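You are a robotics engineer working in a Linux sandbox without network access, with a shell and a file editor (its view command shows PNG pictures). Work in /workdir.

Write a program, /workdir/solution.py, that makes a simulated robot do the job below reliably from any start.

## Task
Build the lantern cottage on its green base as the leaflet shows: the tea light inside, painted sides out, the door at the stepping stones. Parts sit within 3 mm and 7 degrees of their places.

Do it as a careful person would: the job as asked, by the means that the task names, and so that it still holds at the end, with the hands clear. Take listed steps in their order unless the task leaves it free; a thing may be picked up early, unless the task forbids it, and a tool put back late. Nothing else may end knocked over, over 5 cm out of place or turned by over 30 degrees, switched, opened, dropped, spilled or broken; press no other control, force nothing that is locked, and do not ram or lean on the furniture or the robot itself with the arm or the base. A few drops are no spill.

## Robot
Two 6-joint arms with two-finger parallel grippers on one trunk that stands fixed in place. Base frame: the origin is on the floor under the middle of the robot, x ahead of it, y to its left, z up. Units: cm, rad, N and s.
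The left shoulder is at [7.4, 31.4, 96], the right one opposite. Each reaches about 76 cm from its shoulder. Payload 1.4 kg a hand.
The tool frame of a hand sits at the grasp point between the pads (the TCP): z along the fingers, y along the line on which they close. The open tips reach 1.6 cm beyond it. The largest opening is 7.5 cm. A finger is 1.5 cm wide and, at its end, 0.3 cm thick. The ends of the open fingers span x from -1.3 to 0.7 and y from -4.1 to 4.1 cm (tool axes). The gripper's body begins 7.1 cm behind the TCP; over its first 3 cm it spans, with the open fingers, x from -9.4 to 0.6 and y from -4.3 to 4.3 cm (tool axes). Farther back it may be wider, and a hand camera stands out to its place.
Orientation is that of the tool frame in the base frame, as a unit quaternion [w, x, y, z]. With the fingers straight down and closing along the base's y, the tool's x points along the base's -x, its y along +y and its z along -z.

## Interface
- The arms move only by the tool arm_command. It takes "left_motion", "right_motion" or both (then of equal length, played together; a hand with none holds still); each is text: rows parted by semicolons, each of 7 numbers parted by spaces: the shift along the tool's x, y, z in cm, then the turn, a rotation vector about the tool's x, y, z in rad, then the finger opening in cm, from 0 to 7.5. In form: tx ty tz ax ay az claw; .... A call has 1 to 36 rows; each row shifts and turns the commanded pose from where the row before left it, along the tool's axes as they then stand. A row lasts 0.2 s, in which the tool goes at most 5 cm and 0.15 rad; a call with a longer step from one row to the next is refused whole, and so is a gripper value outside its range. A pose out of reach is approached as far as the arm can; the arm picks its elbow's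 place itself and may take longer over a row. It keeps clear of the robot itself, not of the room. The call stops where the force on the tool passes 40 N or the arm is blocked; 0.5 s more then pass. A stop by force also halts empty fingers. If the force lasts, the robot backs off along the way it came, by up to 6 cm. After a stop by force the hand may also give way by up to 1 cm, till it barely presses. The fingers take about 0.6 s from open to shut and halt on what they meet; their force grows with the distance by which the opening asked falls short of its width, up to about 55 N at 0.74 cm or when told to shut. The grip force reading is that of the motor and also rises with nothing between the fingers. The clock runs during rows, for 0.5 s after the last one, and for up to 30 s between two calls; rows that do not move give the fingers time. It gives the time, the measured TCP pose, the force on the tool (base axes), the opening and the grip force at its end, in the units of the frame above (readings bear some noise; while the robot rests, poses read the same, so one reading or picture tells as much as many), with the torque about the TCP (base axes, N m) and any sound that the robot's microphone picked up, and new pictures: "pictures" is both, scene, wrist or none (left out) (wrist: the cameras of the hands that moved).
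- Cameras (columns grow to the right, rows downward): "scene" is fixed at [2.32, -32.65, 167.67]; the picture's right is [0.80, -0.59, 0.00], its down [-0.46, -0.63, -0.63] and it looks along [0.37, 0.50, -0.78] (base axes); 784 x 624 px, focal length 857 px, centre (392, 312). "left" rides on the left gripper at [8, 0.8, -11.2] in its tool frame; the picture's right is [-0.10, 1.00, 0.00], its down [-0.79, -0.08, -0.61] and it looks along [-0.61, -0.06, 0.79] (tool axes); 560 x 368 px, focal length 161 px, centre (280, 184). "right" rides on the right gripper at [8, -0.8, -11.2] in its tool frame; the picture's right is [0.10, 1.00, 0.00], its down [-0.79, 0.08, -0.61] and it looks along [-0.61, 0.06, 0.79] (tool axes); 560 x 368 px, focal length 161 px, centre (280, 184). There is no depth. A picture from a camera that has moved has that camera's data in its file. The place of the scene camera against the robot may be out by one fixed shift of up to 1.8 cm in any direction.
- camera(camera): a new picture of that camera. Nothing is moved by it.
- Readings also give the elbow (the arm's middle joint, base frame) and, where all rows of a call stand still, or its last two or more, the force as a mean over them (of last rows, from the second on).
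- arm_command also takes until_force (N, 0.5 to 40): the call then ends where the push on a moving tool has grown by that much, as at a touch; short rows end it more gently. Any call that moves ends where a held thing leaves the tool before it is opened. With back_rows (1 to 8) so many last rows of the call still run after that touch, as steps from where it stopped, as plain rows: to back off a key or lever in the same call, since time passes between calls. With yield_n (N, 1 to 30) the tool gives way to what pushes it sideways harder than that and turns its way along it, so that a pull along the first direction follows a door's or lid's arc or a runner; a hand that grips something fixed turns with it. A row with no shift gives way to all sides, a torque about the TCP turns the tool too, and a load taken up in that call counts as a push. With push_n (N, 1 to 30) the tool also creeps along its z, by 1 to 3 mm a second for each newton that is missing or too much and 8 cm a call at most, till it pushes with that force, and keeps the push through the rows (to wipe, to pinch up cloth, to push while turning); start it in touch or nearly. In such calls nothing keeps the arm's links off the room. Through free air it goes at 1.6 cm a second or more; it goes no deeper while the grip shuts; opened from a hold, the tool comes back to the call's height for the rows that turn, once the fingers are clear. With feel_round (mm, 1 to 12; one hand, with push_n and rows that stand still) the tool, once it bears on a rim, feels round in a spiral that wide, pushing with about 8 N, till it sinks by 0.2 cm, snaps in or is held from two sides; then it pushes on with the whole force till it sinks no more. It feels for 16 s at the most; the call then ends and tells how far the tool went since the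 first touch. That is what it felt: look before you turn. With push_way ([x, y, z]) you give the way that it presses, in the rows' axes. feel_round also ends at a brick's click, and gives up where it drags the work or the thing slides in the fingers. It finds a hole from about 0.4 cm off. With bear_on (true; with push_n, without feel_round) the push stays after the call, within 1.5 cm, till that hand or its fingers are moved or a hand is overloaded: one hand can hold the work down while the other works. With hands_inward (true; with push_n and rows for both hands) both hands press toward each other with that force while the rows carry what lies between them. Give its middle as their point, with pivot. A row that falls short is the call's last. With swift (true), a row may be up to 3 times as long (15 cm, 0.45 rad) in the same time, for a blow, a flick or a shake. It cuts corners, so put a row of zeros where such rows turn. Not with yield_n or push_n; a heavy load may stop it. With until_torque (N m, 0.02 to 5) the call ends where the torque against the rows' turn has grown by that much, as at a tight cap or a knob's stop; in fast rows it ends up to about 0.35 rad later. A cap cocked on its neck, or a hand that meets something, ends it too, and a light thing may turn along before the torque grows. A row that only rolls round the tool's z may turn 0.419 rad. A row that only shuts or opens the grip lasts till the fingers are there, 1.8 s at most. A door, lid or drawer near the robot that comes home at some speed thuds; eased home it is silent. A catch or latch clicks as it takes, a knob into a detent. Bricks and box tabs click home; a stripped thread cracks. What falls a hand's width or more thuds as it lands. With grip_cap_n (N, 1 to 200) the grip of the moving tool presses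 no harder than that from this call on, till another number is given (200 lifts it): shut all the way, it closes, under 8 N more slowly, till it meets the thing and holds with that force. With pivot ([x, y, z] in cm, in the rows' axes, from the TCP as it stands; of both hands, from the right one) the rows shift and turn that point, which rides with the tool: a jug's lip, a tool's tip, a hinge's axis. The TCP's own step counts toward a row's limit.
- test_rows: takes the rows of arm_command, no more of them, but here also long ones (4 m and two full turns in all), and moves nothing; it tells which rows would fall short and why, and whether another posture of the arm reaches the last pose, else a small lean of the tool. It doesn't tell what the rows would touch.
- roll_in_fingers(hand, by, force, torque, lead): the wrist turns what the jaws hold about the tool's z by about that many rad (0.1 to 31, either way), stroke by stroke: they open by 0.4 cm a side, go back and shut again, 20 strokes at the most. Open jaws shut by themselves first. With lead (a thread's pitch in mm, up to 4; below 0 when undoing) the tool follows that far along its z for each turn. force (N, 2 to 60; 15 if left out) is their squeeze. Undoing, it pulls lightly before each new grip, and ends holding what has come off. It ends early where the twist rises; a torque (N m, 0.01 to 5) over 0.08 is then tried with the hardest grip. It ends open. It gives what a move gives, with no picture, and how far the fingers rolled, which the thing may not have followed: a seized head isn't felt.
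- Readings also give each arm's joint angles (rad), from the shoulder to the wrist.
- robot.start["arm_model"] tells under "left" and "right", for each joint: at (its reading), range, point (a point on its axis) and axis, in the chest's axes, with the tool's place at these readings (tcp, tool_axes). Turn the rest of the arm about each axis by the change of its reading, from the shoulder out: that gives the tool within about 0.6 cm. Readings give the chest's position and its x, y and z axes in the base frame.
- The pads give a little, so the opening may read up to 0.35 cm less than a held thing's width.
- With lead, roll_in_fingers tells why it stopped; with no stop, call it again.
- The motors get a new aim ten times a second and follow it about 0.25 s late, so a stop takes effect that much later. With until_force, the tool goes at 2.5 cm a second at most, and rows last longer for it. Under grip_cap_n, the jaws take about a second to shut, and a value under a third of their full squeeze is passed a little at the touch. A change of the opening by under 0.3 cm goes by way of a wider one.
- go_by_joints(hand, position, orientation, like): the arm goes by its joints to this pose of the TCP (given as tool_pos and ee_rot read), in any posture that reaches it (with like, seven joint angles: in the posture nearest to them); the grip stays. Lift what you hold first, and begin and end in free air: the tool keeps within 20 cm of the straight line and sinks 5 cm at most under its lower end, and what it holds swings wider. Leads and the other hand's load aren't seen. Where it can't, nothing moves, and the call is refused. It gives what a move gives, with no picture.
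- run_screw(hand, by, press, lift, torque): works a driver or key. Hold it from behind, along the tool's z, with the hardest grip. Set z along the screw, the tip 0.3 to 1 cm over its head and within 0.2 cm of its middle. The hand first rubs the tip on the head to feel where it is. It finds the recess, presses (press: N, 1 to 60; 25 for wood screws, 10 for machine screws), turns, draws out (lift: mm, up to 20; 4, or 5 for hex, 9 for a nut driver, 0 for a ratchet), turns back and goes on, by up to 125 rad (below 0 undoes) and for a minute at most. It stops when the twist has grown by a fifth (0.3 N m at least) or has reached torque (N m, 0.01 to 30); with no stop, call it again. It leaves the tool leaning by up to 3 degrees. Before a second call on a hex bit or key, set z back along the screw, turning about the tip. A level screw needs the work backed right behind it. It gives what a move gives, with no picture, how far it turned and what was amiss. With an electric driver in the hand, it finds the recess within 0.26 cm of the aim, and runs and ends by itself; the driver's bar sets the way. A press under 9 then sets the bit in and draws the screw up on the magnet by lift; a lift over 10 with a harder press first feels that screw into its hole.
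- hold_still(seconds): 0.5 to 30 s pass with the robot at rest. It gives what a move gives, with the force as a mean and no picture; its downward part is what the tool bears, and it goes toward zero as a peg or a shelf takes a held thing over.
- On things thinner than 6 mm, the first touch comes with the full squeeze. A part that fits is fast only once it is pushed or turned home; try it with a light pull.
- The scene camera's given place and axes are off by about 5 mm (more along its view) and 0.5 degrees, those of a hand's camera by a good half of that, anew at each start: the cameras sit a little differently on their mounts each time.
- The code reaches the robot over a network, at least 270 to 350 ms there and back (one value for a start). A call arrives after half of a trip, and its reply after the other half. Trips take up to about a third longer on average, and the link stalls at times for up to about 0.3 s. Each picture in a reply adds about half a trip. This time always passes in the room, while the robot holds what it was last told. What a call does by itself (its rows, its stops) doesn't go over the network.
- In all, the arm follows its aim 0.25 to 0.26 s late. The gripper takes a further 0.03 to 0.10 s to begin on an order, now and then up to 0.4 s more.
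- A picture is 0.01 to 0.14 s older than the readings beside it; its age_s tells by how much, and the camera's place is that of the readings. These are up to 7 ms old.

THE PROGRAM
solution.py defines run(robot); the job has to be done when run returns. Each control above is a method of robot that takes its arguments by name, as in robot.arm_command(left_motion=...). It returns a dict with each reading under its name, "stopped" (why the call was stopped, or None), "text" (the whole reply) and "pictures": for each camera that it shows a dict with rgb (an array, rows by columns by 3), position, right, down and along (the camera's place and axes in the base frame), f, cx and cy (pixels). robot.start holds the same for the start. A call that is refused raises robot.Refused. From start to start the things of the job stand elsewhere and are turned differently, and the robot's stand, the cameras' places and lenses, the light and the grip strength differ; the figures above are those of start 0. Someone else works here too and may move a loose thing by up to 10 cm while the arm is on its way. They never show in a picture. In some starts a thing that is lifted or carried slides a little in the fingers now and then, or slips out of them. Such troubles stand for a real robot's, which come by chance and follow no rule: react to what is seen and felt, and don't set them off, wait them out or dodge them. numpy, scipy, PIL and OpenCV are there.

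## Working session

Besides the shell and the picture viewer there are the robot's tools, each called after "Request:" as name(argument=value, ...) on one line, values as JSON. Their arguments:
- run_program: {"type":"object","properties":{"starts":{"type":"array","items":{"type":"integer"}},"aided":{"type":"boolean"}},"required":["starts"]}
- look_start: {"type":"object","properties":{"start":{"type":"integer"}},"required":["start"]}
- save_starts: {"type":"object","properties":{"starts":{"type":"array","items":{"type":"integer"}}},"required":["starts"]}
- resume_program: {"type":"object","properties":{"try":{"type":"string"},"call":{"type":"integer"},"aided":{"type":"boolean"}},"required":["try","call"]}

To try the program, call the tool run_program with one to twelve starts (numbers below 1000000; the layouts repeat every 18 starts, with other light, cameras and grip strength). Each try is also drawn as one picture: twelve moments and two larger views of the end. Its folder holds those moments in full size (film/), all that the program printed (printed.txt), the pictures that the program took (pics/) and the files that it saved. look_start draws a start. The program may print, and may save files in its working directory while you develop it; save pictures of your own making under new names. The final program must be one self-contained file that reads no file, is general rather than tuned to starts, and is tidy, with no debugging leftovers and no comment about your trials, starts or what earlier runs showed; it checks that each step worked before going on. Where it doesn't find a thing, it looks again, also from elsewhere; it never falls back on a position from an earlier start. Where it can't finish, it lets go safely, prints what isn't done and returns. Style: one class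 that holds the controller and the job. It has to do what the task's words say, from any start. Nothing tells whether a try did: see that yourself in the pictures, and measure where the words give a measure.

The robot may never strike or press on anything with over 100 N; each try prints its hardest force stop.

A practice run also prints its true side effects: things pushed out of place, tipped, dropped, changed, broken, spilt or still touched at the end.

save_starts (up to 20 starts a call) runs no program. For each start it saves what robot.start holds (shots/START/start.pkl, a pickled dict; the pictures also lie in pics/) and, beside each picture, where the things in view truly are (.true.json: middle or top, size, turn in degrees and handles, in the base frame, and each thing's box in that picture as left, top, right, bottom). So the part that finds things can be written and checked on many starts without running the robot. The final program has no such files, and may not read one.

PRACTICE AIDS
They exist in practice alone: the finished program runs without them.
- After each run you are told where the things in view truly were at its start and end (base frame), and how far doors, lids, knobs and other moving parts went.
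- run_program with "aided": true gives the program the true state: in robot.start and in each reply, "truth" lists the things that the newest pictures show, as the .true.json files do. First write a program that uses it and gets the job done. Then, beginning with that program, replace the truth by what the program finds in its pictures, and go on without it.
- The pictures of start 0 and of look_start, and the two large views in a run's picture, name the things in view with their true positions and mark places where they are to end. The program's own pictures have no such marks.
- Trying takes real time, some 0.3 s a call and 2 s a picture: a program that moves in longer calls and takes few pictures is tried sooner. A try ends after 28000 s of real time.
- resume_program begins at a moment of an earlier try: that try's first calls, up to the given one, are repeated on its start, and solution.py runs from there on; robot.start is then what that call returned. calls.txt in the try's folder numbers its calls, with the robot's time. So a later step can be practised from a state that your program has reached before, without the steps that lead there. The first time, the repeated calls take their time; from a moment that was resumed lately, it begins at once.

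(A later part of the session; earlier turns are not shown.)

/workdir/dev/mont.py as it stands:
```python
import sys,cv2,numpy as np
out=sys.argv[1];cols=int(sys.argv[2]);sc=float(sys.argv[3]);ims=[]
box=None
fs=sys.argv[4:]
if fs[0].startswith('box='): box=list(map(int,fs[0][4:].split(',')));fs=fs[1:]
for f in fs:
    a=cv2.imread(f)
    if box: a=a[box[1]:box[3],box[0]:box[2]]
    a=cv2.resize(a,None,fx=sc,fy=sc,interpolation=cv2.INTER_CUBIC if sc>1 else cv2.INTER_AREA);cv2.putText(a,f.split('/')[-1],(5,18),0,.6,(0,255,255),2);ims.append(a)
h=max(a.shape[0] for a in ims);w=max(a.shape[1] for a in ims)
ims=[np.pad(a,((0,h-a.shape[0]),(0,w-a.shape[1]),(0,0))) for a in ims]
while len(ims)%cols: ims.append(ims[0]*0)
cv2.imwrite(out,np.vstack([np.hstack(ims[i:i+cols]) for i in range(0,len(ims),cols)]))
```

Request:
run_program(starts=[0,1,2,3,4,5,6,7,8,9,10,11], aided=true)

```text
start 0: the program crashed; ended at 0 s after 0 calls; force stops 0; side effects: none; picture: runs/008_start0/film.png
truly, at the start (base frame, cm): cottage base middle [44.3, 15.6, 76.1], turned 101.0 degrees; door gable middle [56.1, 36.3, 80.0], turned -80.0 degrees; cottage wall middle [49.2, 35.1, 77.7], turned -80.0 degrees; window gable middle [54.5, -2.1, 80.0], turned -87.0 degrees; cottage wall middle [47.5, -2.4, 77.7], turned -87.0 degrees; cottage roof middle [43.2, 53.2, 78.5], turned -67.0 degrees; chimney middle [62.2, -0.5, 75.4], turned 0.0 degrees; electric tea light middle [38.0, -7.1, 75.8], turned 29.0 degrees; slotted stand middle [52.6, 35.7, 74.8], turned -80.0 degrees; door middle [-15.0, 72.2, 99.9], turned to 0.0 degrees (shut 0.0, open 100.0)
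truly, at the end (base frame, cm): cottage base middle [44.3, 15.6, 76.1], turned 101.0 degrees; door gable middle [56.1, 36.3, 80.0], turned -80.0 degrees; cottage wall middle [49.2, 35.1, 77.7], turned -80.0 degrees; window gable middle [54.5, -2.1, 80.0], turned -87.0 degrees; cottage wall middle [47.5, -2.4, 77.7], turned -87.0 degrees; cottage roof middle [43.2, 53.2, 78.5], turned -67.0 degrees; chimney middle [62.2, -0.5, 75.4], turned 0.0 degrees; electric tea light middle [38.0, -7.1, 75.8], turned 29.0 degrees; slotted stand middle [52.6, 35.7, 74.8], turned -80.0 degrees; door middle [-15.0, 72.2, 99.9], turned to 0.0 degrees (shut 0.0, open 100.0)
truly, parts that move: door turns from 0 (shut) to 100 (open) degrees: 0 at the start, 0 to 0 on the way, 0 at the end
Traceback (most recent call last):
  File "solution.py", line 860, in run
    b.travel(h, pointing(x, y * sd, z, yaw * sd, tilt))
    ~~~~~~~~^^^^^^^^^^^^^^^^^^^^^^^^^^^^^^^^^^^^^^^^^^^
  File "solution.py", line 726, in travel
    corners = self.route(hand, goal)
  File "solution.py", line 694, in route
    raise Setback(f"no free way for the {hand} hand")
<run_path>.Setback: no free way for the left hand

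start 1: the program ran to its end; ended at 19 s after 13 calls; force stops 0; side effects: none; picture: runs/008_start1/film.png
truly, at the start (base frame, cm): cottage base middle [54.1, 2.1, 76.1], turned -102.0 degrees; door gable middle [55.2, 22.0, 80.0], turned -111.0 degrees; cottage wall middle [48.7, 24.5, 77.7], turned -111.0 degrees; window gable middle [61.8, -19.2, 80.0], turned -97.0 degrees; cottage wall middle [54.8, -18.3, 77.7], turned -97.0 degrees; cottage roof middle [50.2, 44.4, 78.5], turned -68.0 degrees; chimney middle [40.2, -0.8, 75.4], turned -42.0 degrees; electric tea light middle [44.0, -17.3, 75.8], turned -74.0 degrees; slotted stand middle [52.0, 23.3, 74.8], turned -111.0 degrees; slotted stand middle [58.3, -18.7, 74.8], turned -97.0 degrees
truly, at the end (base frame, cm): cottage base middle [54.1, 2.1, 76.1], turned -102.0 degrees; door gable middle [55.2, 22.0, 80.0], turned -111.0 degrees; cottage wall middle [48.7, 24.5, 77.7], turned -111.0 degrees; window gable middle [61.8, -19.2, 80.0], turned -97.0 degrees; cottage wall middle [54.8, -18.3, 77.7], turned -97.0 degrees; cottage roof middle [50.2, 44.4, 78.5], turned -68.0 degrees; chimney middle [40.2, -0.8, 75.4], turned -42.0 degrees; electric tea light middle [44.0, -17.3, 75.8], turned -74.0 degrees; slotted stand middle [52.0, 23.3, 74.8], turned -111.0 degrees; slotted stand middle [58.3, -18.7, 74.8], turned -97.0 degrees; door lever middle [13.9, 57.2, 102.1], turned to -0.0 degrees (shut 0.0, open 40.0)
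truly, parts that move: door lever turns from 0 (shut) to 40 (open) degrees: -0 at the start, -0 to -0 on the way, -0 at the end

start 2: the program ran to its end; ended at 19 s after 13 calls; force stops 0; side effects: none; picture: runs/008_start2/film.png
truly, at the start (base frame, cm): cottage base middle [44.1, 12.8, 76.1], turned 178.0 degrees; door gable middle [55.6, 32.7, 80.0], turned -99.0 degrees; cottage wall middle [48.7, 33.7, 77.7], turned -99.0 degrees; window gable middle [56.6, -3.3, 80.0], turned -90.0 degrees; cottage wall middle [49.6, -3.2, 77.7], turned -90.0 degrees; cottage roof middle [36.6, 51.1, 78.5], turned -146.0 degrees; chimney middle [50.5, -17.9, 75.4], turned -142.0 degrees; electric tea light middle [40.0, -1.7, 75.8], turned 161.0 degrees; slotted stand middle [52.1, 33.2, 74.8], turned -99.0 degrees; slotted stand middle [53.1, -3.3, 74.8], turned -90.0 degrees
truly, at the end (base frame, cm): cottage base middle [44.1, 12.8, 76.1], turned 178.0 degrees; door gable middle [55.6, 32.7, 80.0], turned -99.0 degrees; cottage wall middle [48.7, 33.7, 77.7], turned -99.0 degrees; window gable middle [56.6, -3.3, 80.0], turned -90.0 degrees; cottage wall middle [49.6, -3.2, 77.7], turned -90.0 degrees; cottage roof middle [36.6, 51.1, 78.5], turned -146.0 degrees; chimney middle [50.5, -17.9, 75.4], turned -142.0 degrees; electric tea light middle [40.0, -1.7, 75.8], turned 161.0 degrees; slotted stand middle [52.1, 33.2, 74.8], turned -99.0 degrees; slotted stand middle [53.1, -3.3, 74.8], turned -90.0 degrees

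start 3: the program ran to its end; ended at 19 s after 13 calls; force stops 0; side effects: none; picture: runs/008_start3/film.png
truly, at the start (base frame, cm): cottage base middle [51.9, -2.6, 76.1], turned -167.0 degrees; door gable middle [50.8, 18.2, 80.0], turned -88.0 degrees; cottage wall middle [43.8, 18.0, 77.7], turned -88.0 degrees; window gable middle [60.1, -22.8, 80.0], turned -95.0 degrees; cottage wall middle [53.1, -22.2, 77.7], turned -95.0 degrees; cottage roof middle [44.8, 33.0, 78.5], turned 178.0 degrees; chimney middle [37.9, -12.0, 75.4], turned 53.0 degrees; electric tea light middle [38.9, -24.9, 75.8], turned 150.0 degrees; slotted stand middle [47.3, 18.1, 74.8], turned -88.0 degrees; slotted stand middle [56.6, -22.5, 74.8], turned -95.0 degrees
truly, at the end (base frame, cm): cottage base middle [51.9, -2.6, 76.1], turned -167.0 degrees; door gable middle [50.8, 18.2, 80.0], turned -88.0 degrees; cottage wall middle [43.8, 18.0, 77.7], turned -88.0 degrees; window gable middle [60.1, -22.8, 80.0], turned -95.0 degrees; cottage wall middle [53.1, -22.2, 77.7], turned -95.0 degrees; cottage roof middle [44.8, 33.0, 78.5], turned 178.0 degrees; chimney middle [37.9, -12.0, 75.4], turned 53.0 degrees; electric tea light middle [38.9, -24.9, 75.8], turned 150.0 degrees; slotted stand middle [47.3, 18.1, 74.8], turned -88.0 degrees; slotted stand middle [56.6, -22.5, 74.8], turned -95.0 degrees

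start 4: the program ran to its end; ended at 21 s after 13 calls; force stops 0; side effects: none; picture: runs/008_start4/film.png
truly, at the start (base frame, cm): cottage base middle [53.7, 8.5, 76.1], turned -86.0 degrees; door gable middle [56.7, 25.1, 80.0], turned -90.0 degrees; cottage wall middle [49.7, 25.0, 77.7], turned -90.0 degrees; window gable middle [54.0, -14.9, 80.0], turned -127.0 degrees; cottage wall middle [48.4, -10.7, 77.7], turned -127.0 degrees; cottage roof middle [62.0, 41.9, 78.5], turned -174.0 degrees; chimney middle [62.5, -23.9, 75.4], turned 97.0 degrees; electric tea light middle [52.3, -30.8, 75.8], turned 31.0 degrees; door lever middle [13.9, 62.2, 102.1], turned to -0.0 degrees (shut 0.0, open 40.0); slotted stand middle [53.2, 25.0, 74.8], turned -90.0 degrees; door middle [-15.0, 62.2, 99.9], turned to 0.0 degrees (shut 0.0, open 100.0)
truly, at the end (base frame, cm): cottage base middle [53.7, 8.5, 76.1], turned -86.0 degrees; door gable middle [56.7, 25.1, 80.0], turned -90.0 degrees; cottage wall middle [49.7, 25.0, 77.7], turned -90.0 degrees; window gable middle [54.0, -14.9, 80.0], turned -127.0 degrees; cottage wall middle [48.4, -10.7, 77.7], turned -127.0 degrees; cottage roof middle [62.0, 41.9, 78.5], turned -174.0 degrees; chimney middle [62.5, -23.9, 75.4], turned 97.0 degrees; electric tea light middle [52.3, -30.8, 75.8], turned 31.0 degrees; slotted stand middle [53.2, 25.0, 74.8], turned -90.0 degrees; slotted stand middle [51.2, -12.8, 74.8], turned -127.0 degrees
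truly, parts that move: door lever turns from 0 (shut) to 40 (open) degrees: -0 at the start, -0 to -0 on the way, -0 at the end; door turns from 0 (shut) to 100 (open) degrees: 0 at the start, 0 to 0 on the way, 0 at the end

start 5: the program ran to its end; ended at 19 s after 13 calls; force stops 0; side effects: none; picture: runs/008_start5/film.png
truly, at the start (base frame, cm): cottage base middle [47.2, 13.5, 76.1], turned 91.0 degrees; door gable middle [52.0, 35.6, 80.0], turned -69.0 degrees; cottage wall middle [45.5, 33.1, 77.7], turned -69.0 degrees; window gable middle [59.5, -5.5, 80.0], turned -109.0 degrees; cottage wall middle [52.9, -3.2, 77.7], turned -109.0 degrees; cottage roof middle [46.0, 54.8, 78.5], turned -96.0 degrees; chimney middle [40.7, -21.4, 75.4], turned -129.0 degrees; electric tea light middle [44.2, -7.7, 75.8], turned 155.0 degrees; slotted stand middle [48.7, 34.3, 74.8], turned -69.0 degrees; leaflet middle [69.7, 27.5, 87.3], turned -91.0 degrees
truly, at the end (base frame, cm): cottage base middle [47.2, 13.5, 76.1], turned 91.0 degrees; door gable middle [52.0, 35.6, 80.0], turned -69.0 degrees; cottage wall middle [45.5, 33.1, 77.7], turned -69.0 degrees; window gable middle [59.5, -5.5, 80.0], turned -109.0 degrees; cottage wall middle [52.9, -3.2, 77.7], turned -109.0 degrees; cottage roof middle [46.0, 54.8, 78.5], turned -96.0 degrees; chimney middle [40.7, -21.4, 75.4], turned -129.0 degrees; electric tea light middle [44.2, -7.7, 75.8], turned 155.0 degrees; slotted stand middle [48.7, 34.3, 74.8], turned -69.0 degrees; leaflet middle [69.7, 27.5, 87.3], turned -91.0 degrees; slotted stand middle [56.2, -4.3, 74.8], turned -109.0 degrees

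start 6: the program ran to its end; ended at 19 s after 13 calls; force stops 0; side effects: none; picture: runs/008_start6/film.png
truly, at the start (base frame, cm): cottage base middle [55.7, 7.6, 76.1], turned -8.0 degrees; door gable middle [57.3, 26.4, 80.0], turned -86.0 degrees; cottage wall middle [50.3, 26.0, 77.7], turned -86.0 degrees; window gable middle [59.1, -10.9, 80.0], turned -87.0 degrees; cottage wall middle [52.1, -11.2, 77.7], turned -87.0 degrees; cottage roof middle [45.9, 45.7, 78.5], turned -146.0 degrees; chimney middle [54.6, -21.8, 75.4], turned -105.0 degrees; electric tea light middle [38.7, -8.5, 75.8], turned 24.0 degrees; slotted stand middle [53.8, 26.2, 74.8], turned -86.0 degrees
truly, at the end (base frame, cm): cottage base middle [55.7, 7.6, 76.1], turned -8.0 degrees; door gable middle [57.3, 26.4, 80.0], turned -86.0 degrees; cottage wall middle [50.3, 26.0, 77.7], turned -86.0 degrees; window gable middle [59.1, -10.9, 80.0], turned -87.0 degrees; cottage wall middle [52.1, -11.2, 77.7], turned -87.0 degrees; cottage roof middle [45.9, 45.7, 78.5], turned -146.0 degrees; chimney middle [54.6, -21.8, 75.4], turned -105.0 degrees; electric tea light middle [38.7, -8.5, 75.8], turned 24.0 degrees; slotted stand middle [53.8, 26.2, 74.8], turned -86.0 degrees; slotted stand middle [55.6, -11.1, 74.8], turned -87.0 degrees; door lever middle [13.9, 62.2, 102.1], turned to -0.0 degrees (shut 0.0, open 40.0)
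truly, parts that move: door lever turns from 0 (shut) to 40 (open) degrees: -0 at the start, -0 to -0 on the way, -0 at the end

start 7: the program ran to its end; ended at 19 s after 13 calls; force stops 0; side effects: none; picture: runs/008_start7/film.png
truly, at the start (base frame, cm): cottage base middle [49.2, 4.1, 76.1], turned 91.0 degrees; door gable middle [51.7, 23.2, 80.0], turned -89.0 degrees; cottage wall middle [44.7, 23.1, 77.7], turned -89.0 degrees; window gable middle [54.8, -16.4, 80.0], turned -100.0 degrees; cottage wall middle [47.9, -15.2, 77.7], turned -100.0 degrees; cottage roof middle [37.2, 39.8, 78.5], turned 138.0 degrees; chimney middle [48.9, -30.6, 75.4], turned -91.0 degrees; electric tea light middle [34.4, -9.9, 75.8], turned -36.0 degrees; slotted stand middle [51.3, -15.8, 74.8], turned -100.0 degrees; slotted stand middle [48.2, 23.1, 74.8], turned -89.0 degrees; leaflet middle [71.4, -5.5, 87.3], turned -84.0 degrees
truly, at the end (base frame, cm): cottage base middle [49.2, 4.1, 76.1], turned 91.0 degrees; door gable middle [51.7, 23.2, 80.0], turned -89.0 degrees; cottage wall middle [44.7, 23.1, 77.7], turned -89.0 degrees; window gable middle [54.8, -16.4, 80.0], turned -100.0 degrees; cottage wall middle [47.9, -15.2, 77.7], turned -100.0 degrees; cottage roof middle [37.2, 39.8, 78.5], turned 138.0 degrees; chimney middle [48.9, -30.6, 75.4], turned -91.0 degrees; electric tea light middle [34.4, -9.9, 75.8], turned -36.0 degrees; slotted stand middle [48.2, 23.1, 74.8], turned -89.0 degrees; slotted stand middle [51.3, -15.8, 74.8], turned -100.0 degrees
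truly, parts that move: door lever turns from 0 (shut) to 40 (open) degrees: -0 at the start, -0 to -0 on the way, -0 at the end

start 8: the program ran to its end; ended at 20 s after 13 calls; force stops 0; side effects: none; picture: runs/008_start8/film.png
truly, at the start (base frame, cm): cottage base middle [47.6, 10.0, 76.1], turned -171.0 degrees; door gable middle [59.8, 31.6, 80.0], turned -88.0 degrees; cottage wall middle [52.8, 31.3, 77.7], turned -88.0 degrees; window gable middle [53.0, -8.3, 80.0], turned -96.0 degrees; cottage wall middle [46.1, -7.6, 77.7], turned -96.0 degrees; cottage roof middle [42.3, 36.6, 78.5], turned 14.0 degrees; chimney middle [60.6, 5.5, 75.4], turned 121.0 degrees; electric tea light middle [36.3, -7.0, 75.8], turned 100.0 degrees; slotted stand middle [49.5, -8.0, 74.8], turned -96.0 degrees; slotted stand middle [56.3, 31.4, 74.8], turned -88.0 degrees
truly, at the end (base frame, cm): cottage base middle [47.6, 10.0, 76.1], turned -171.0 degrees; door gable middle [59.8, 31.6, 80.0], turned -88.0 degrees; cottage wall middle [52.8, 31.3, 77.7], turned -88.0 degrees; window gable middle [53.0, -8.3, 80.0], turned -96.0 degrees; cottage wall middle [46.1, -7.6, 77.7], turned -96.0 degrees; cottage roof middle [42.3, 36.6, 78.5], turned 14.0 degrees; chimney middle [60.6, 5.5, 75.4], turned 121.0 degrees; electric tea light middle [36.3, -7.0, 75.8], turned 100.0 degrees; slotted stand middle [56.3, 31.4, 74.8], turned -88.0 degrees; slotted stand middle [49.5, -8.0, 74.8], turned -96.0 degrees

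start 9: the program ran to its end; ended at 19 s after 13 calls; force stops 0; side effects: none; picture: runs/008_start9/film.png
truly, at the start (base frame, cm): cottage base middle [53.0, 2.0, 76.1], turned -87.0 degrees; door gable middle [62.2, 26.3, 80.0], turned -71.0 degrees; cottage wall middle [55.6, 24.0, 77.7], turned -71.0 degrees; window gable middle [55.8, -17.0, 80.0], turned -79.0 degrees; cottage wall middle [48.9, -18.3, 77.7], turned -79.0 degrees; cottage roof middle [43.0, 28.6, 78.5], turned 164.0 degrees; chimney middle [36.5, -7.5, 75.4], turned 118.0 degrees; electric tea light middle [64.2, -29.7, 75.8], turned -64.0 degrees; slotted stand middle [58.9, 25.2, 74.8], turned -71.0 degrees; slotted stand middle [52.3, -17.6, 74.8], turned -79.0 degrees
truly, at the end (base frame, cm): cottage base middle [53.0, 2.0, 76.1], turned -87.0 degrees; door gable middle [62.2, 26.3, 80.0], turned -71.0 degrees; cottage wall middle [55.6, 24.0, 77.7], turned -71.0 degrees; window gable middle [55.8, -17.0, 80.0], turned -79.0 degrees; cottage wall middle [48.9, -18.3, 77.7], turned -79.0 degrees; cottage roof middle [43.0, 28.6, 78.5], turned 164.0 degrees; chimney middle [36.5, -7.5, 75.4], turned 118.0 degrees; electric tea light middle [64.2, -29.7, 75.8], turned -64.0 degrees; slotted stand middle [52.3, -17.6, 74.8], turned -79.0 degrees; slotted stand middle [58.9, 25.2, 74.8], turned -71.0 degrees

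start 10: the program ran to its end; ended at 20 s after 13 calls; force stops 0; side effects: none; picture: runs/008_start10/film.png
truly, at the start (base frame, cm): cottage base middle [45.4, 2.5, 76.1], turned 100.0 degrees; door gable middle [55.3, 21.4, 80.0], turned -83.0 degrees; cottage wall middle [48.3, 20.6, 77.7], turned -83.0 degrees; window gable middle [53.7, -20.4, 80.0], turned -84.0 degrees; cottage wall middle [46.7, -21.1, 77.7], turned -84.0 degrees; cottage roof middle [41.9, 37.8, 78.5], turned -62.0 degrees; chimney middle [57.5, -10.0, 75.4], turned 174.0 degrees; electric tea light middle [37.2, -19.4, 75.8], turned 150.0 degrees; slotted stand middle [51.8, 21.0, 74.8], turned -83.0 degrees; slotted stand middle [50.2, -20.7, 74.8], turned -84.0 degrees
truly, at the end (base frame, cm): cottage base middle [45.4, 2.5, 76.1], turned 100.0 degrees; door gable middle [55.3, 21.4, 80.0], turned -83.0 degrees; cottage wall middle [48.3, 20.6, 77.7], turned -83.0 degrees; window gable middle [53.7, -20.4, 80.0], turned -84.0 degrees; cottage wall middle [46.7, -21.1, 77.7], turned -84.0 degrees; cottage roof middle [41.9, 37.8, 78.5], turned -62.0 degrees; chimney middle [57.5, -10.0, 75.4], turned 174.0 degrees; electric tea light middle [37.2, -19.4, 75.8], turned 150.0 degrees; slotted stand middle [50.2, -20.7, 74.8], turned -84.0 degrees; slotted stand middle [51.8, 21.0, 74.8], turned -83.0 degrees

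start 11: the program ran to its end; ended at 19 s after 13 calls; force stops 0; side effects: none; picture: runs/008_start11/film.png
truly, at the start (base frame, cm): cottage base middle [48.2, 17.7, 76.1], turned -85.0 degrees; door gable middle [53.5, 34.9, 80.0], turned -102.0 degrees; cottage wall middle [46.7, 36.4, 77.7], turned -102.0 degrees; window gable middle [52.9, -3.1, 80.0], turned -106.0 degrees; cottage wall middle [46.2, -1.2, 77.7], turned -106.0 degrees; cottage roof middle [32.6, 37.1, 78.5], turned -15.0 degrees; chimney middle [36.4, 2.1, 75.4], turned -142.0 degrees; electric tea light middle [27.5, 22.4, 75.8], turned -146.0 degrees; slotted stand middle [49.5, -2.2, 74.8], turned -106.0 degrees; slotted stand middle [50.1, 35.6, 74.8], turned -102.0 degrees
truly, at the end (base frame, cm): cottage base middle [48.2, 17.7, 76.1], turned -85.0 degrees; door gable middle [53.5, 34.9, 80.0], turned -102.0 degrees; cottage wall middle [46.7, 36.4, 77.7], turned -102.0 degrees; window gable middle [52.9, -3.1, 80.0], turned -106.0 degrees; cottage wall middle [46.2, -1.2, 77.7], turned -106.0 degrees; cottage roof middle [32.6, 37.1, 78.5], turned -15.0 degrees; chimney middle [36.4, 2.1, 75.4], turned -142.0 degrees; slotted stand middle [50.1, 35.6, 74.8], turned -102.0 degrees; leaflet middle [70.4, 20.7, 87.3], turned -94.0 degrees; slotted stand middle [49.5, -2.2, 74.8], turned -106.0 degrees
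```

Request:
run_program(starts=[12,13,14,15,16,17,18,19,21,22,24,27], aided=true)

```text
start 12: the program ran to its end; ended at 21 s after 13 calls; force stops 0; side effects: none; picture: runs/009_start12/film.png
truly, at the start (base frame, cm): cottage base middle [43.5, 14.9, 76.1], turned 178.0 degrees; door gable middle [55.8, 35.4, 80.0], turned -70.0 degrees; cottage wall middle [49.2, 33.0, 77.7], turned -70.0 degrees; window gable middle [54.0, -11.5, 80.0], turned -83.0 degrees; cottage wall middle [47.1, -12.4, 77.7], turned -83.0 degrees; cottage roof middle [44.5, 52.9, 78.5], turned -105.0 degrees; chimney middle [34.9, 1.3, 75.4], turned 60.0 degrees; electric tea light middle [39.1, -8.6, 75.8], turned 16.0 degrees; door lever middle [8.9, 67.2, 102.1], turned to -0.0 degrees (shut 0.0, open 40.0); slotted stand middle [50.5, -12.0, 74.8], turned -83.0 degrees; slotted stand middle [52.5, 34.2, 74.8], turned -70.0 degrees
truly, at the end (base frame, cm): cottage base middle [43.5, 14.9, 76.1], turned 178.0 degrees; door gable middle [55.8, 35.4, 80.0], turned -70.0 degrees; cottage wall middle [49.2, 33.0, 77.7], turned -70.0 degrees; window gable middle [54.0, -11.5, 80.0], turned -83.0 degrees; cottage wall middle [47.1, -12.4, 77.7], turned -83.0 degrees; cottage roof middle [44.5, 52.9, 78.5], turned -105.0 degrees; chimney middle [34.9, 1.3, 75.4], turned 60.0 degrees; electric tea light middle [39.1, -8.6, 75.8], turned 16.0 degrees; slotted stand middle [52.5, 34.2, 74.8], turned -70.0 degrees; slotted stand middle [50.5, -12.0, 74.8], turned -83.0 degrees; leaflet middle [72.8, 17.2, 87.3], turned -93.0 degrees
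truly, parts that move: door lever turns from 0 (shut) to 40 (open) degrees: -0 at the start, -0 to -0 on the way, -0 at the end

start 13: the program ran to its end; ended at 19 s after 13 calls; force stops 0; side effects: none; picture: runs/009_start13/film.png
truly, at the start (base frame, cm): cottage base middle [53.6, 11.3, 76.1], turned -87.0 degrees; door gable middle [56.2, 34.3, 80.0], turned -97.0 degrees; cottage wall middle [49.2, 35.1, 77.7], turned -97.0 degrees; window gable middle [59.3, -10.9, 80.0], turned -91.0 degrees; cottage wall middle [52.3, -10.8, 77.7], turned -91.0 degrees; cottage roof middle [37.9, 45.0, 78.5], turned -161.0 degrees; chimney middle [37.4, 3.2, 75.4], turned -25.0 degrees; electric tea light middle [41.1, -15.1, 75.8], turned -125.0 degrees; slotted stand middle [52.7, 34.7, 74.8], turned -97.0 degrees
truly, at the end (base frame, cm): cottage base middle [53.6, 11.3, 76.1], turned -87.0 degrees; door gable middle [56.2, 34.3, 80.0], turned -97.0 degrees; cottage wall middle [49.2, 35.1, 77.7], turned -97.0 degrees; window gable middle [59.3, -10.9, 80.0], turned -91.0 degrees; cottage wall middle [52.3, -10.8, 77.7], turned -91.0 degrees; cottage roof middle [37.9, 45.0, 78.5], turned -161.0 degrees; chimney middle [37.4, 3.2, 75.4], turned -25.0 degrees; electric tea light middle [41.1, -15.1, 75.8], turned -125.0 degrees; slotted stand middle [52.7, 34.7, 74.8], turned -97.0 degrees; slotted stand middle [55.8, -10.9, 74.8], turned -91.0 degrees

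start 14: the program ran to its end; ended at 21 s after 13 calls; force stops 0; side effects: none; picture: runs/009_start14/film.png
truly, at the start (base frame, cm): cottage base middle [48.6, 9.4, 76.1], turned 176.0 degrees; door gable middle [53.5, 28.4, 80.0], turned -113.0 degrees; cottage wall middle [47.1, 31.1, 77.7], turned -113.0 degrees; window gable middle [55.9, -10.6, 80.0], turned -110.0 degrees; cottage wall middle [49.3, -8.3, 77.7], turned -110.0 degrees; cottage roof middle [59.0, 48.4, 78.5], turned -69.0 degrees; chimney middle [35.5, -8.8, 75.4], turned 39.0 degrees; electric tea light middle [43.9, -24.6, 75.8], turned 18.0 degrees; door lever middle [13.9, 62.2, 102.1], turned to -0.0 degrees (shut 0.0, open 40.0); slotted stand middle [52.6, -9.4, 74.8], turned -110.0 degrees; slotted stand middle [50.3, 29.8, 74.8], turned -113.0 degrees; door middle [-15.0, 62.2, 99.9], turned to 0.0 degrees (shut 0.0, open 100.0)
truly, at the end (base frame, cm): cottage base middle [48.6, 9.4, 76.1], turned 176.0 degrees; door gable middle [53.5, 28.4, 80.0], turned -113.0 degrees; cottage wall middle [47.1, 31.1, 77.7], turned -113.0 degrees; window gable middle [55.9, -10.6, 80.0], turned -110.0 degrees; cottage wall middle [49.3, -8.3, 77.7], turned -110.0 degrees; cottage roof middle [59.0, 48.4, 78.5], turned -69.0 degrees; chimney middle [35.5, -8.8, 75.4], turned 39.0 degrees; electric tea light middle [43.9, -24.6, 75.8], turned 18.0 degrees; slotted stand middle [50.3, 29.8, 74.8], turned -113.0 degrees; slotted stand middle [52.6, -9.4, 74.8], turned -110.0 degrees; door lever middle [13.9, 62.2, 102.1], turned to -0.0 degrees (shut 0.0, open 40.0)
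truly, parts that move: door lever turns from 0 (shut) to 40 (open) degrees: -0 at the start, -0 to -0 on the way, -0 at the end; door turns from 0 (shut) to 100 (open) degrees: 0 at the start, 0 to 0 on the way, 0 at the end

start 15: the program ran to its end; ended at 19 s after 13 calls; force stops 0; side effects: none; picture: runs/009_start15/film.png
truly, at the start (base frame, cm): cottage base middle [43.6, -5.8, 76.1], turned 89.0 degrees; door gable middle [57.1, 10.8, 80.0], turned -89.0 degrees; cottage wall middle [50.1, 10.7, 77.7], turned -89.0 degrees; window gable middle [56.2, -24.8, 80.0], turned -91.0 degrees; cottage wall middle [49.2, -24.6, 77.7], turned -91.0 degrees; cottage roof middle [39.2, 17.6, 78.5], turned -155.0 degrees; chimney middle [38.0, -19.5, 75.4], turned 6.0 degrees; electric tea light middle [31.3, -30.6, 75.8], turned -68.0 degrees; slotted stand middle [52.7, -24.7, 74.8], turned -91.0 degrees; slotted stand middle [53.6, 10.7, 74.8], turned -89.0 degrees
truly, at the end (base frame, cm): cottage base middle [43.6, -5.8, 76.1], turned 89.0 degrees; door gable middle [57.1, 10.8, 80.0], turned -89.0 degrees; cottage wall middle [50.1, 10.7, 77.7], turned -89.0 degrees; window gable middle [56.2, -24.8, 80.0], turned -91.0 degrees; cottage wall middle [49.2, -24.6, 77.7], turned -91.0 degrees; cottage roof middle [39.2, 17.6, 78.5], turned -155.0 degrees; chimney middle [38.0, -19.5, 75.4], turned 6.0 degrees; electric tea light middle [31.3, -30.6, 75.8], turned -68.0 degrees; slotted stand middle [52.7, -24.7, 74.8], turned -91.0 degrees; slotted stand middle [53.6, 10.7, 74.8], turned -89.0 degrees

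start 16: the program ran to its end; ended at 20 s after 13 calls; force stops 0; side effects: none; picture: runs/009_start16/film.png
truly, at the start (base frame, cm): cottage base middle [48.6, 5.3, 76.1], turned -23.0 degrees; door gable middle [55.3, 27.0, 80.0], turned -95.0 degrees; cottage wall middle [48.4, 27.6, 77.7], turned -95.0 degrees; window gable middle [56.4, -17.2, 80.0], turned -118.0 degrees; cottage wall middle [50.2, -13.9, 77.7], turned -118.0 degrees; cottage roof middle [38.6, 42.7, 78.5], turned -36.0 degrees; chimney middle [40.6, -11.3, 75.4], turned 26.0 degrees; electric tea light middle [31.9, -2.6, 75.8], turned -119.0 degrees; slotted stand middle [51.8, 27.3, 74.8], turned -95.0 degrees
truly, at the end (base frame, cm): cottage base middle [48.6, 5.3, 76.1], turned -23.0 degrees; door gable middle [55.3, 27.0, 80.0], turned -95.0 degrees; cottage wall middle [48.4, 27.6, 77.7], turned -95.0 degrees; window gable middle [56.4, -17.2, 80.0], turned -118.0 degrees; cottage wall middle [50.2, -13.9, 77.7], turned -118.0 degrees; cottage roof middle [38.6, 42.7, 78.5], turned -36.0 degrees; chimney middle [40.6, -11.3, 75.4], turned 26.0 degrees; electric tea light middle [31.9, -2.6, 75.8], turned -119.0 degrees; slotted stand middle [51.8, 27.3, 74.8], turned -95.0 degrees; slotted stand middle [53.3, -15.5, 74.8], turned -118.0 degrees; door lever middle [8.9, 62.2, 102.1], turned to -0.0 degrees (shut 0.0, open 40.0); leaflet middle [73.0, 9.5, 87.3], turned -92.0 degrees
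truly, parts that move: door lever turns from 0 (shut) to 40 (open) degrees: -0 at the start, -0 to -0 on the way, -0 at the end

start 17: the program crashed; ended at 0 s after 0 calls; force stops 0; side effects: none; picture: runs/009_start17/film.png
truly, at the start (base frame, cm): cottage base middle [44.3, 15.1, 76.1], turned 94.0 degrees; door gable middle [61.0, 39.9, 80.0], turned -90.0 degrees; cottage wall middle [54.0, 40.0, 77.7], turned -90.0 degrees; window gable middle [59.4, -4.3, 80.0], turned -96.0 degrees; cottage wall middle [52.5, -3.6, 77.7], turned -96.0 degrees; cottage roof middle [53.1, 56.5, 78.5], turned 176.0 degrees; chimney middle [40.3, -13.8, 75.4], turned 5.0 degrees; electric tea light middle [39.6, -3.7, 75.8], turned 119.0 degrees; door lever middle [13.9, 72.2, 102.1], turned to -0.0 degrees (shut 0.0, open 40.0); slotted stand middle [56.0, -4.0, 74.8], turned -96.0 degrees; slotted stand middle [57.5, 40.0, 74.8], turned -90.0 degrees; door middle [-15.0, 72.2, 99.9], turned to 0.0 degrees (shut 0.0, open 100.0)
truly, at the end (base frame, cm): cottage base middle [44.3, 15.1, 76.1], turned 94.0 degrees; door gable middle [61.0, 39.9, 80.0], turned -90.0 degrees; cottage wall middle [54.0, 40.0, 77.7], turned -90.0 degrees; window gable middle [59.4, -4.3, 80.0], turned -96.0 degrees; cottage wall middle [52.5, -3.6, 77.7], turned -96.0 degrees; cottage roof middle [53.1, 56.5, 78.5], turned 176.0 degrees; chimney middle [40.3, -13.8, 75.4], turned 5.0 degrees; electric tea light middle [39.6, -3.7, 75.8], turned 119.0 degrees; door lever middle [13.9, 72.2, 102.1], turned to -0.0 degrees (shut 0.0, open 40.0); slotted stand middle [56.0, -4.0, 74.8], turned -96.0 degrees; slotted stand middle [57.5, 40.0, 74.8], turned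 -90.0 degrees; door middle [-15.0, 72.2, 99.9], turned to 0.0 degrees (shut 0.0, open 100.0)
truly, parts that move: door lever turns from 0 (shut) to 40 (open) degrees: -0 at the start, -0 to -0 on the way, -0 at the end; door turns from 0 (shut) to 100 (open) degrees: 0 at the start, 0 to 0 on the way, 0 at the end
Traceback (most recent call last):
  File "solution.py", line 860, in run
    b.travel(h, pointing(x, y * sd, z, yaw * sd, tilt))
    ~~~~~~~~^^^^^^^^^^^^^^^^^^^^^^^^^^^^^^^^^^^^^^^^^^^
  File "solution.py", line 726, in travel
    corners = self.route(hand, goal)
  File "solution.py", line 694, in route
    raise Setback(f"no free way for the {hand} hand")
<run_path>.Setback: no free way for the left hand

start 18: the program ran to its end; ended at 20 s after 13 calls; force stops 0; side effects: none; picture: runs/009_start18/film.png
truly, at the start (base frame, cm): cottage base middle [44.3, 15.6, 76.1], turned 101.0 degrees; door gable middle [56.1, 36.3, 80.0], turned -80.0 degrees; cottage wall middle [49.2, 35.1, 77.7], turned -80.0 degrees; window gable middle [54.5, -2.1, 80.0], turned -87.0 degrees; cottage wall middle [47.5, -2.4, 77.7], turned -87.0 degrees; cottage roof middle [43.2, 53.2, 78.5], turned -67.0 degrees; chimney middle [62.2, -0.5, 75.4], turned 0.0 degrees; electric tea light middle [38.0, -7.1, 75.8], turned 29.0 degrees; slotted stand middle [52.6, 35.7, 74.8], turned -80.0 degrees; slotted stand middle [51.0, -2.2, 74.8], turned -87.0 degrees; leaflet middle [76.6, 27.7, 87.3], turned -93.0 degrees
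truly, at the end (base frame, cm): cottage base middle [44.3, 15.6, 76.1], turned 101.0 degrees; door gable middle [56.1, 36.3, 80.0], turned -80.0 degrees; cottage wall middle [49.2, 35.1, 77.7], turned -80.0 degrees; window gable middle [54.5, -2.1, 80.0], turned -87.0 degrees; cottage wall middle [47.5, -2.4, 77.7], turned -87.0 degrees; cottage roof middle [43.2, 53.2, 78.5], turned -67.0 degrees; chimney middle [62.2, -0.5, 75.4], turned 0.0 degrees; electric tea light middle [38.0, -7.1, 75.8], turned 29.0 degrees; slotted stand middle [52.6, 35.7, 74.8], turned -80.0 degrees; leaflet middle [76.6, 27.7, 87.3], turned -93.0 degrees; slotted stand middle [51.0, -2.2, 74.8], turned -87.0 degrees

start 19: the program ran to its end; ended at 19 s after 13 calls; force stops 0; side effects: none; picture: runs/009_start19/film.png
truly, at the start (base frame, cm): cottage base middle [54.1, 2.1, 76.1], turned -102.0 degrees; door gable middle [55.2, 22.0, 80.0], turned -111.0 degrees; cottage wall middle [48.7, 24.5, 77.7], turned -111.0 degrees; window gable middle [61.8, -19.2, 80.0], turned -97.0 degrees; cottage wall middle [54.8, -18.3, 77.7], turned -97.0 degrees; cottage roof middle [50.2, 44.4, 78.5], turned -68.0 degrees; chimney middle [40.2, -0.8, 75.4], turned -42.0 degrees; electric tea light middle [44.0, -17.3, 75.8], turned -74.0 degrees; slotted stand middle [52.0, 23.3, 74.8], turned -111.0 degrees; slotted stand middle [58.3, -18.7, 74.8], turned -97.0 degrees
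truly, at the end (base frame, cm): cottage base middle [54.1, 2.1, 76.1], turned -102.0 degrees; door gable middle [55.2, 22.0, 80.0], turned -111.0 degrees; cottage wall middle [48.7, 24.5, 77.7], turned -111.0 degrees; window gable middle [61.8, -19.2, 80.0], turned -97.0 degrees; cottage wall middle [54.8, -18.3, 77.7], turned -97.0 degrees; cottage roof middle [50.2, 44.4, 78.5], turned -68.0 degrees; chimney middle [40.2, -0.8, 75.4], turned -42.0 degrees; electric tea light middle [44.0, -17.3, 75.8], turned -74.0 degrees; slotted stand middle [52.0, 23.3, 74.8], turned -111.0 degrees; slotted stand middle [58.3, -18.7, 74.8], turned -97.0 degrees

start 21: the program ran to its end; ended at 18 s after 13 calls; force stops 0; side effects: none; picture: runs/009_start21/film.png
truly, at the start (base frame, cm): cottage base middle [51.9, -2.6, 76.1], turned -167.0 degrees; door gable middle [50.8, 18.2, 80.0], turned -88.0 degrees; cottage wall middle [43.8, 18.0, 77.7], turned -88.0 degrees; window gable middle [60.1, -22.8, 80.0], turned -95.0 degrees; cottage wall middle [53.1, -22.2, 77.7], turned -95.0 degrees; cottage roof middle [44.8, 33.0, 78.5], turned 178.0 degrees; chimney middle [37.9, -12.0, 75.4], turned 53.0 degrees; electric tea light middle [38.9, -24.9, 75.8], turned 150.0 degrees; slotted stand middle [47.3, 18.1, 74.8], turned -88.0 degrees; slotted stand middle [56.6, -22.5, 74.8], turned -95.0 degrees
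truly, at the end (base frame, cm): cottage base middle [51.9, -2.6, 76.1], turned -167.0 degrees; door gable middle [50.8, 18.2, 80.0], turned -88.0 degrees; cottage wall middle [43.8, 18.0, 77.7], turned -88.0 degrees; window gable middle [60.1, -22.8, 80.0], turned -95.0 degrees; cottage wall middle [53.1, -22.2, 77.7], turned -95.0 degrees; cottage roof middle [44.8, 33.0, 78.5], turned 178.0 degrees; chimney middle [37.9, -12.0, 75.4], turned 53.0 degrees; electric tea light middle [38.9, -24.9, 75.8], turned 150.0 degrees; slotted stand middle [47.3, 18.1, 74.8], turned -88.0 degrees; slotted stand middle [56.6, -22.5, 74.8], turned -95.0 degrees

start 22: the program ran to its end; ended at 22 s after 13 calls; force stops 0; side effects: none; picture: runs/009_start22/film.png
truly, at the start (base frame, cm): cottage base middle [53.7, 8.5, 76.1], turned -86.0 degrees; door gable middle [56.7, 25.1, 80.0], turned -90.0 degrees; cottage wall middle [49.7, 25.0, 77.7], turned -90.0 degrees; window gable middle [54.0, -14.9, 80.0], turned -127.0 degrees; cottage wall middle [48.4, -10.7, 77.7], turned -127.0 degrees; cottage roof middle [62.0, 41.9, 78.5], turned -174.0 degrees; chimney middle [62.5, -23.9, 75.4], turned 97.0 degrees; electric tea light middle [52.3, -30.8, 75.8], turned 31.0 degrees; door lever middle [13.9, 62.2, 102.1], turned to -0.0 degrees (shut 0.0, open 40.0); slotted stand middle [53.2, 25.0, 74.8], turned -90.0 degrees; door middle [-15.0, 62.2, 99.9], turned to 0.0 degrees (shut 0.0, open 100.0)
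truly, at the end (base frame, cm): cottage base middle [53.7, 8.5, 76.1], turned -86.0 degrees; door gable middle [56.7, 25.1, 80.0], turned -90.0 degrees; cottage wall middle [49.7, 25.0, 77.7], turned -90.0 degrees; window gable middle [54.0, -14.9, 80.0], turned -127.0 degrees; cottage wall middle [48.4, -10.7, 77.7], turned -127.0 degrees; cottage roof middle [62.0, 41.9, 78.5], turned -174.0 degrees; chimney middle [62.5, -23.9, 75.4], turned 97.0 degrees; electric tea light middle [52.3, -30.8, 75.8], turned 31.0 degrees; slotted stand middle [53.2, 25.0, 74.8], turned -90.0 degrees; slotted stand middle [51.2, -12.8, 74.8], turned -127.0 degrees
truly, parts that move: door lever turns from 0 (shut) to 40 (open) degrees: -0 at the start, -0 to -0 on the way, -0 at the end; door turns from 0 (shut) to 100 (open) degrees: 0 at the start, 0 to 0 on the way, 0 at the end

start 24: the program ran to its end; ended at 20 s after 13 calls; force stops 0; side effects: none; picture: runs/009_start24/film.png
truly, at the start (base frame, cm): cottage base middle [55.7, 7.6, 76.1], turned -8.0 degrees; door gable middle [57.3, 26.4, 80.0], turned -86.0 degrees; cottage wall middle [50.3, 26.0, 77.7], turned -86.0 degrees; window gable middle [59.1, -10.9, 80.0], turned -87.0 degrees; cottage wall middle [52.1, -11.2, 77.7], turned -87.0 degrees; cottage roof middle [45.9, 45.7, 78.5], turned -146.0 degrees; chimney middle [54.6, -21.8, 75.4], turned -105.0 degrees; electric tea light middle [38.7, -8.5, 75.8], turned 24.0 degrees; door lever middle [13.9, 62.2, 102.1], turned to -0.0 degrees (shut 0.0, open 40.0); slotted stand middle [55.6, -11.1, 74.8], turned -87.0 degrees; slotted stand middle [53.8, 26.2, 74.8], turned -86.0 degrees; door middle [-15.0, 62.2, 99.9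], turned to 0.0 degrees (shut 0.0, open 100.0)
truly, at the end (base frame, cm): cottage base middle [55.7, 7.6, 76.1], turned -8.0 degrees; door gable middle [57.3, 26.4, 80.0], turned -86.0 degrees; cottage wall middle [50.3, 26.0, 77.7], turned -86.0 degrees; window gable middle [59.1, -10.9, 80.0], turned -87.0 degrees; cottage wall middle [52.1, -11.2, 77.7], turned -87.0 degrees; cottage roof middle [45.9, 45.7, 78.5], turned -146.0 degrees; chimney middle [54.6, -21.8, 75.4], turned -105.0 degrees; electric tea light middle [38.7, -8.5, 75.8], turned 24.0 degrees; slotted stand middle [53.8, 26.2, 74.8], turned -86.0 degrees; slotted stand middle [55.6, -11.1, 74.8], turned -87.0 degrees; door lever middle [13.9, 62.2, 102.1], turned to -0.0 degrees (shut 0.0, open 40.0)
truly, parts that move: door lever turns from 0 (shut) to 40 (open) degrees: -0 at the start, -0 to -0 on the way, -0 at the end; door turns from 0 (shut) to 100 (open) degrees: 0 at the start, 0 to 0 on the way, 0 at the end

start 27: the program ran to its end; ended at 20 s after 13 calls; force stops 0; side effects: none; picture: runs/009_start27/film.png
truly, at the start (base frame, cm): cottage base middle [53.0, 2.0, 76.1], turned -87.0 degrees; door gable middle [62.2, 26.3, 80.0], turned -71.0 degrees; cottage wall middle [55.6, 24.0, 77.7], turned -71.0 degrees; window gable middle [55.8, -17.0, 80.0], turned -79.0 degrees; cottage wall middle [48.9, -18.3, 77.7], turned -79.0 degrees; cottage roof middle [43.0, 28.6, 78.5], turned 164.0 degrees; chimney middle [36.5, -7.5, 75.4], turned 118.0 degrees; electric tea light middle [64.2, -29.7, 75.8], turned -64.0 degrees; slotted stand middle [58.9, 25.2, 74.8], turned -71.0 degrees; slotted stand middle [52.3, -17.6, 74.8], turned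 -79.0 degrees
truly, at the end (base frame, cm): cottage base middle [53.0, 2.0, 76.1], turned -87.0 degrees; door gable middle [62.2, 26.3, 80.0], turned -71.0 degrees; cottage wall middle [55.6, 24.0, 77.7], turned -71.0 degrees; window gable middle [55.8, -17.0, 80.0], turned -79.0 degrees; cottage wall middle [48.9, -18.3, 77.7], turned -79.0 degrees; cottage roof middle [43.0, 28.6, 78.5], turned 164.0 degrees; chimney middle [36.5, -7.5, 75.4], turned 118.0 degrees; electric tea light middle [64.2, -29.7, 75.8], turned -64.0 degrees; slotted stand middle [52.3, -17.6, 74.8], turned -79.0 degrees; slotted stand middle [58.9, 25.2, 74.8], turned -71.0 degrees
```

```bash
cd /workdir
python3 dev/mont.py tmp/a.png 3 0.95 runs/008_start{4,11}/pics/0{03,04,08,09,12,13}_{left,right}.png 2>&1 | tail -1; ls runs/008_start4/pics | grep png
```

```text
000_left.png
000_right.png
000_scene.png
004_left.png
005_right.png
006_scene.png
010_left.png
011_right.png
015_left.png
016_right.png
```

```bash
cd /workdir && python3 dev/mont.py tmp/a.png 3 0.95 runs/008_start{4,11}/pics/{004_left,010_left,015_left,005_right,011_right,016_right}.png 2>&1 | tail -1
```

```text
(no output)
```

View /workdir/tmp/a.png

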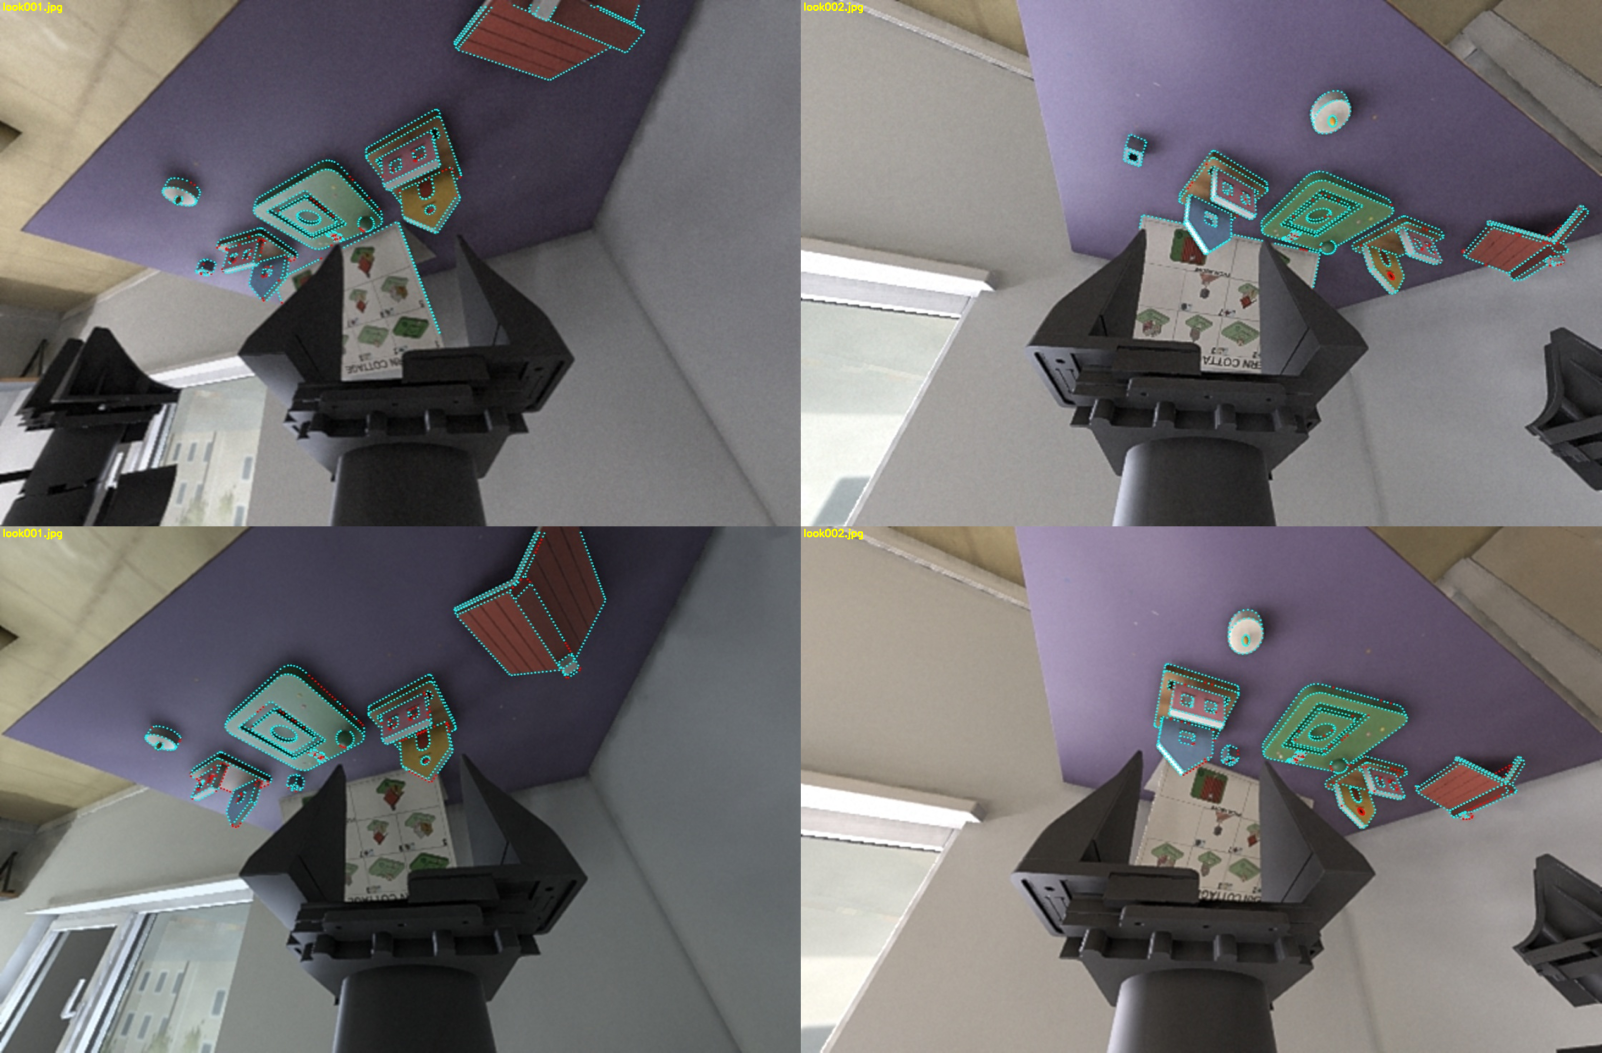

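```bash
cd /workdir && cat dev/mont.py; ls -la tmp/a.png; python3 dev/mont.py tmp/b.png 3 0.95 runs/008_start4/pics/{004_left,010_left,015_left,005_right,011_right,016_right}.png; ls -la tmp/b.png
```

```text
import sys,cv2,numpy as np
out=sys.argv[1];cols=int(sys.argv[2]);sc=float(sys.argv[3]);ims=[]
box=None
fs=sys.argv[4:]
if fs[0].startswith('box='): box=list(map(int,fs[0][4:].split(',')));fs=fs[1:]
for f in fs:
    a=cv2.imread(f)
    if box: a=a[box[1]:box[3],box[0]:box[2]]
    a=cv2.resize(a,None,fx=sc,fy=sc,interpolation=cv2.INTER_CUBIC if sc>1 else cv2.INTER_AREA);cv2.putText(a,f.split('/')[-1],(5,18),0,.6,(0,255,255),2);ims.append(a)
h=max(a.shape[0] for a in ims);w=max(a.shape[1] for a in ims)
ims=[np.pad(a,((0,h-a.shape[0]),(0,w-a.shape[1]),(0,0))) for a in ims]
while len(ims)%cols: ims.append(ims[0]*0)
cv2.imwrite(out,np.vstack([np.hstack(ims[i:i+cols]) for i in range(0,len(ims),cols)]))
-rw-r--r-- 1 agent agent 2036676 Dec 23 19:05 tmp/a.png
-rw-r--r-- 1 agent agent 1425892 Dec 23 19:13 tmp/b.png
```

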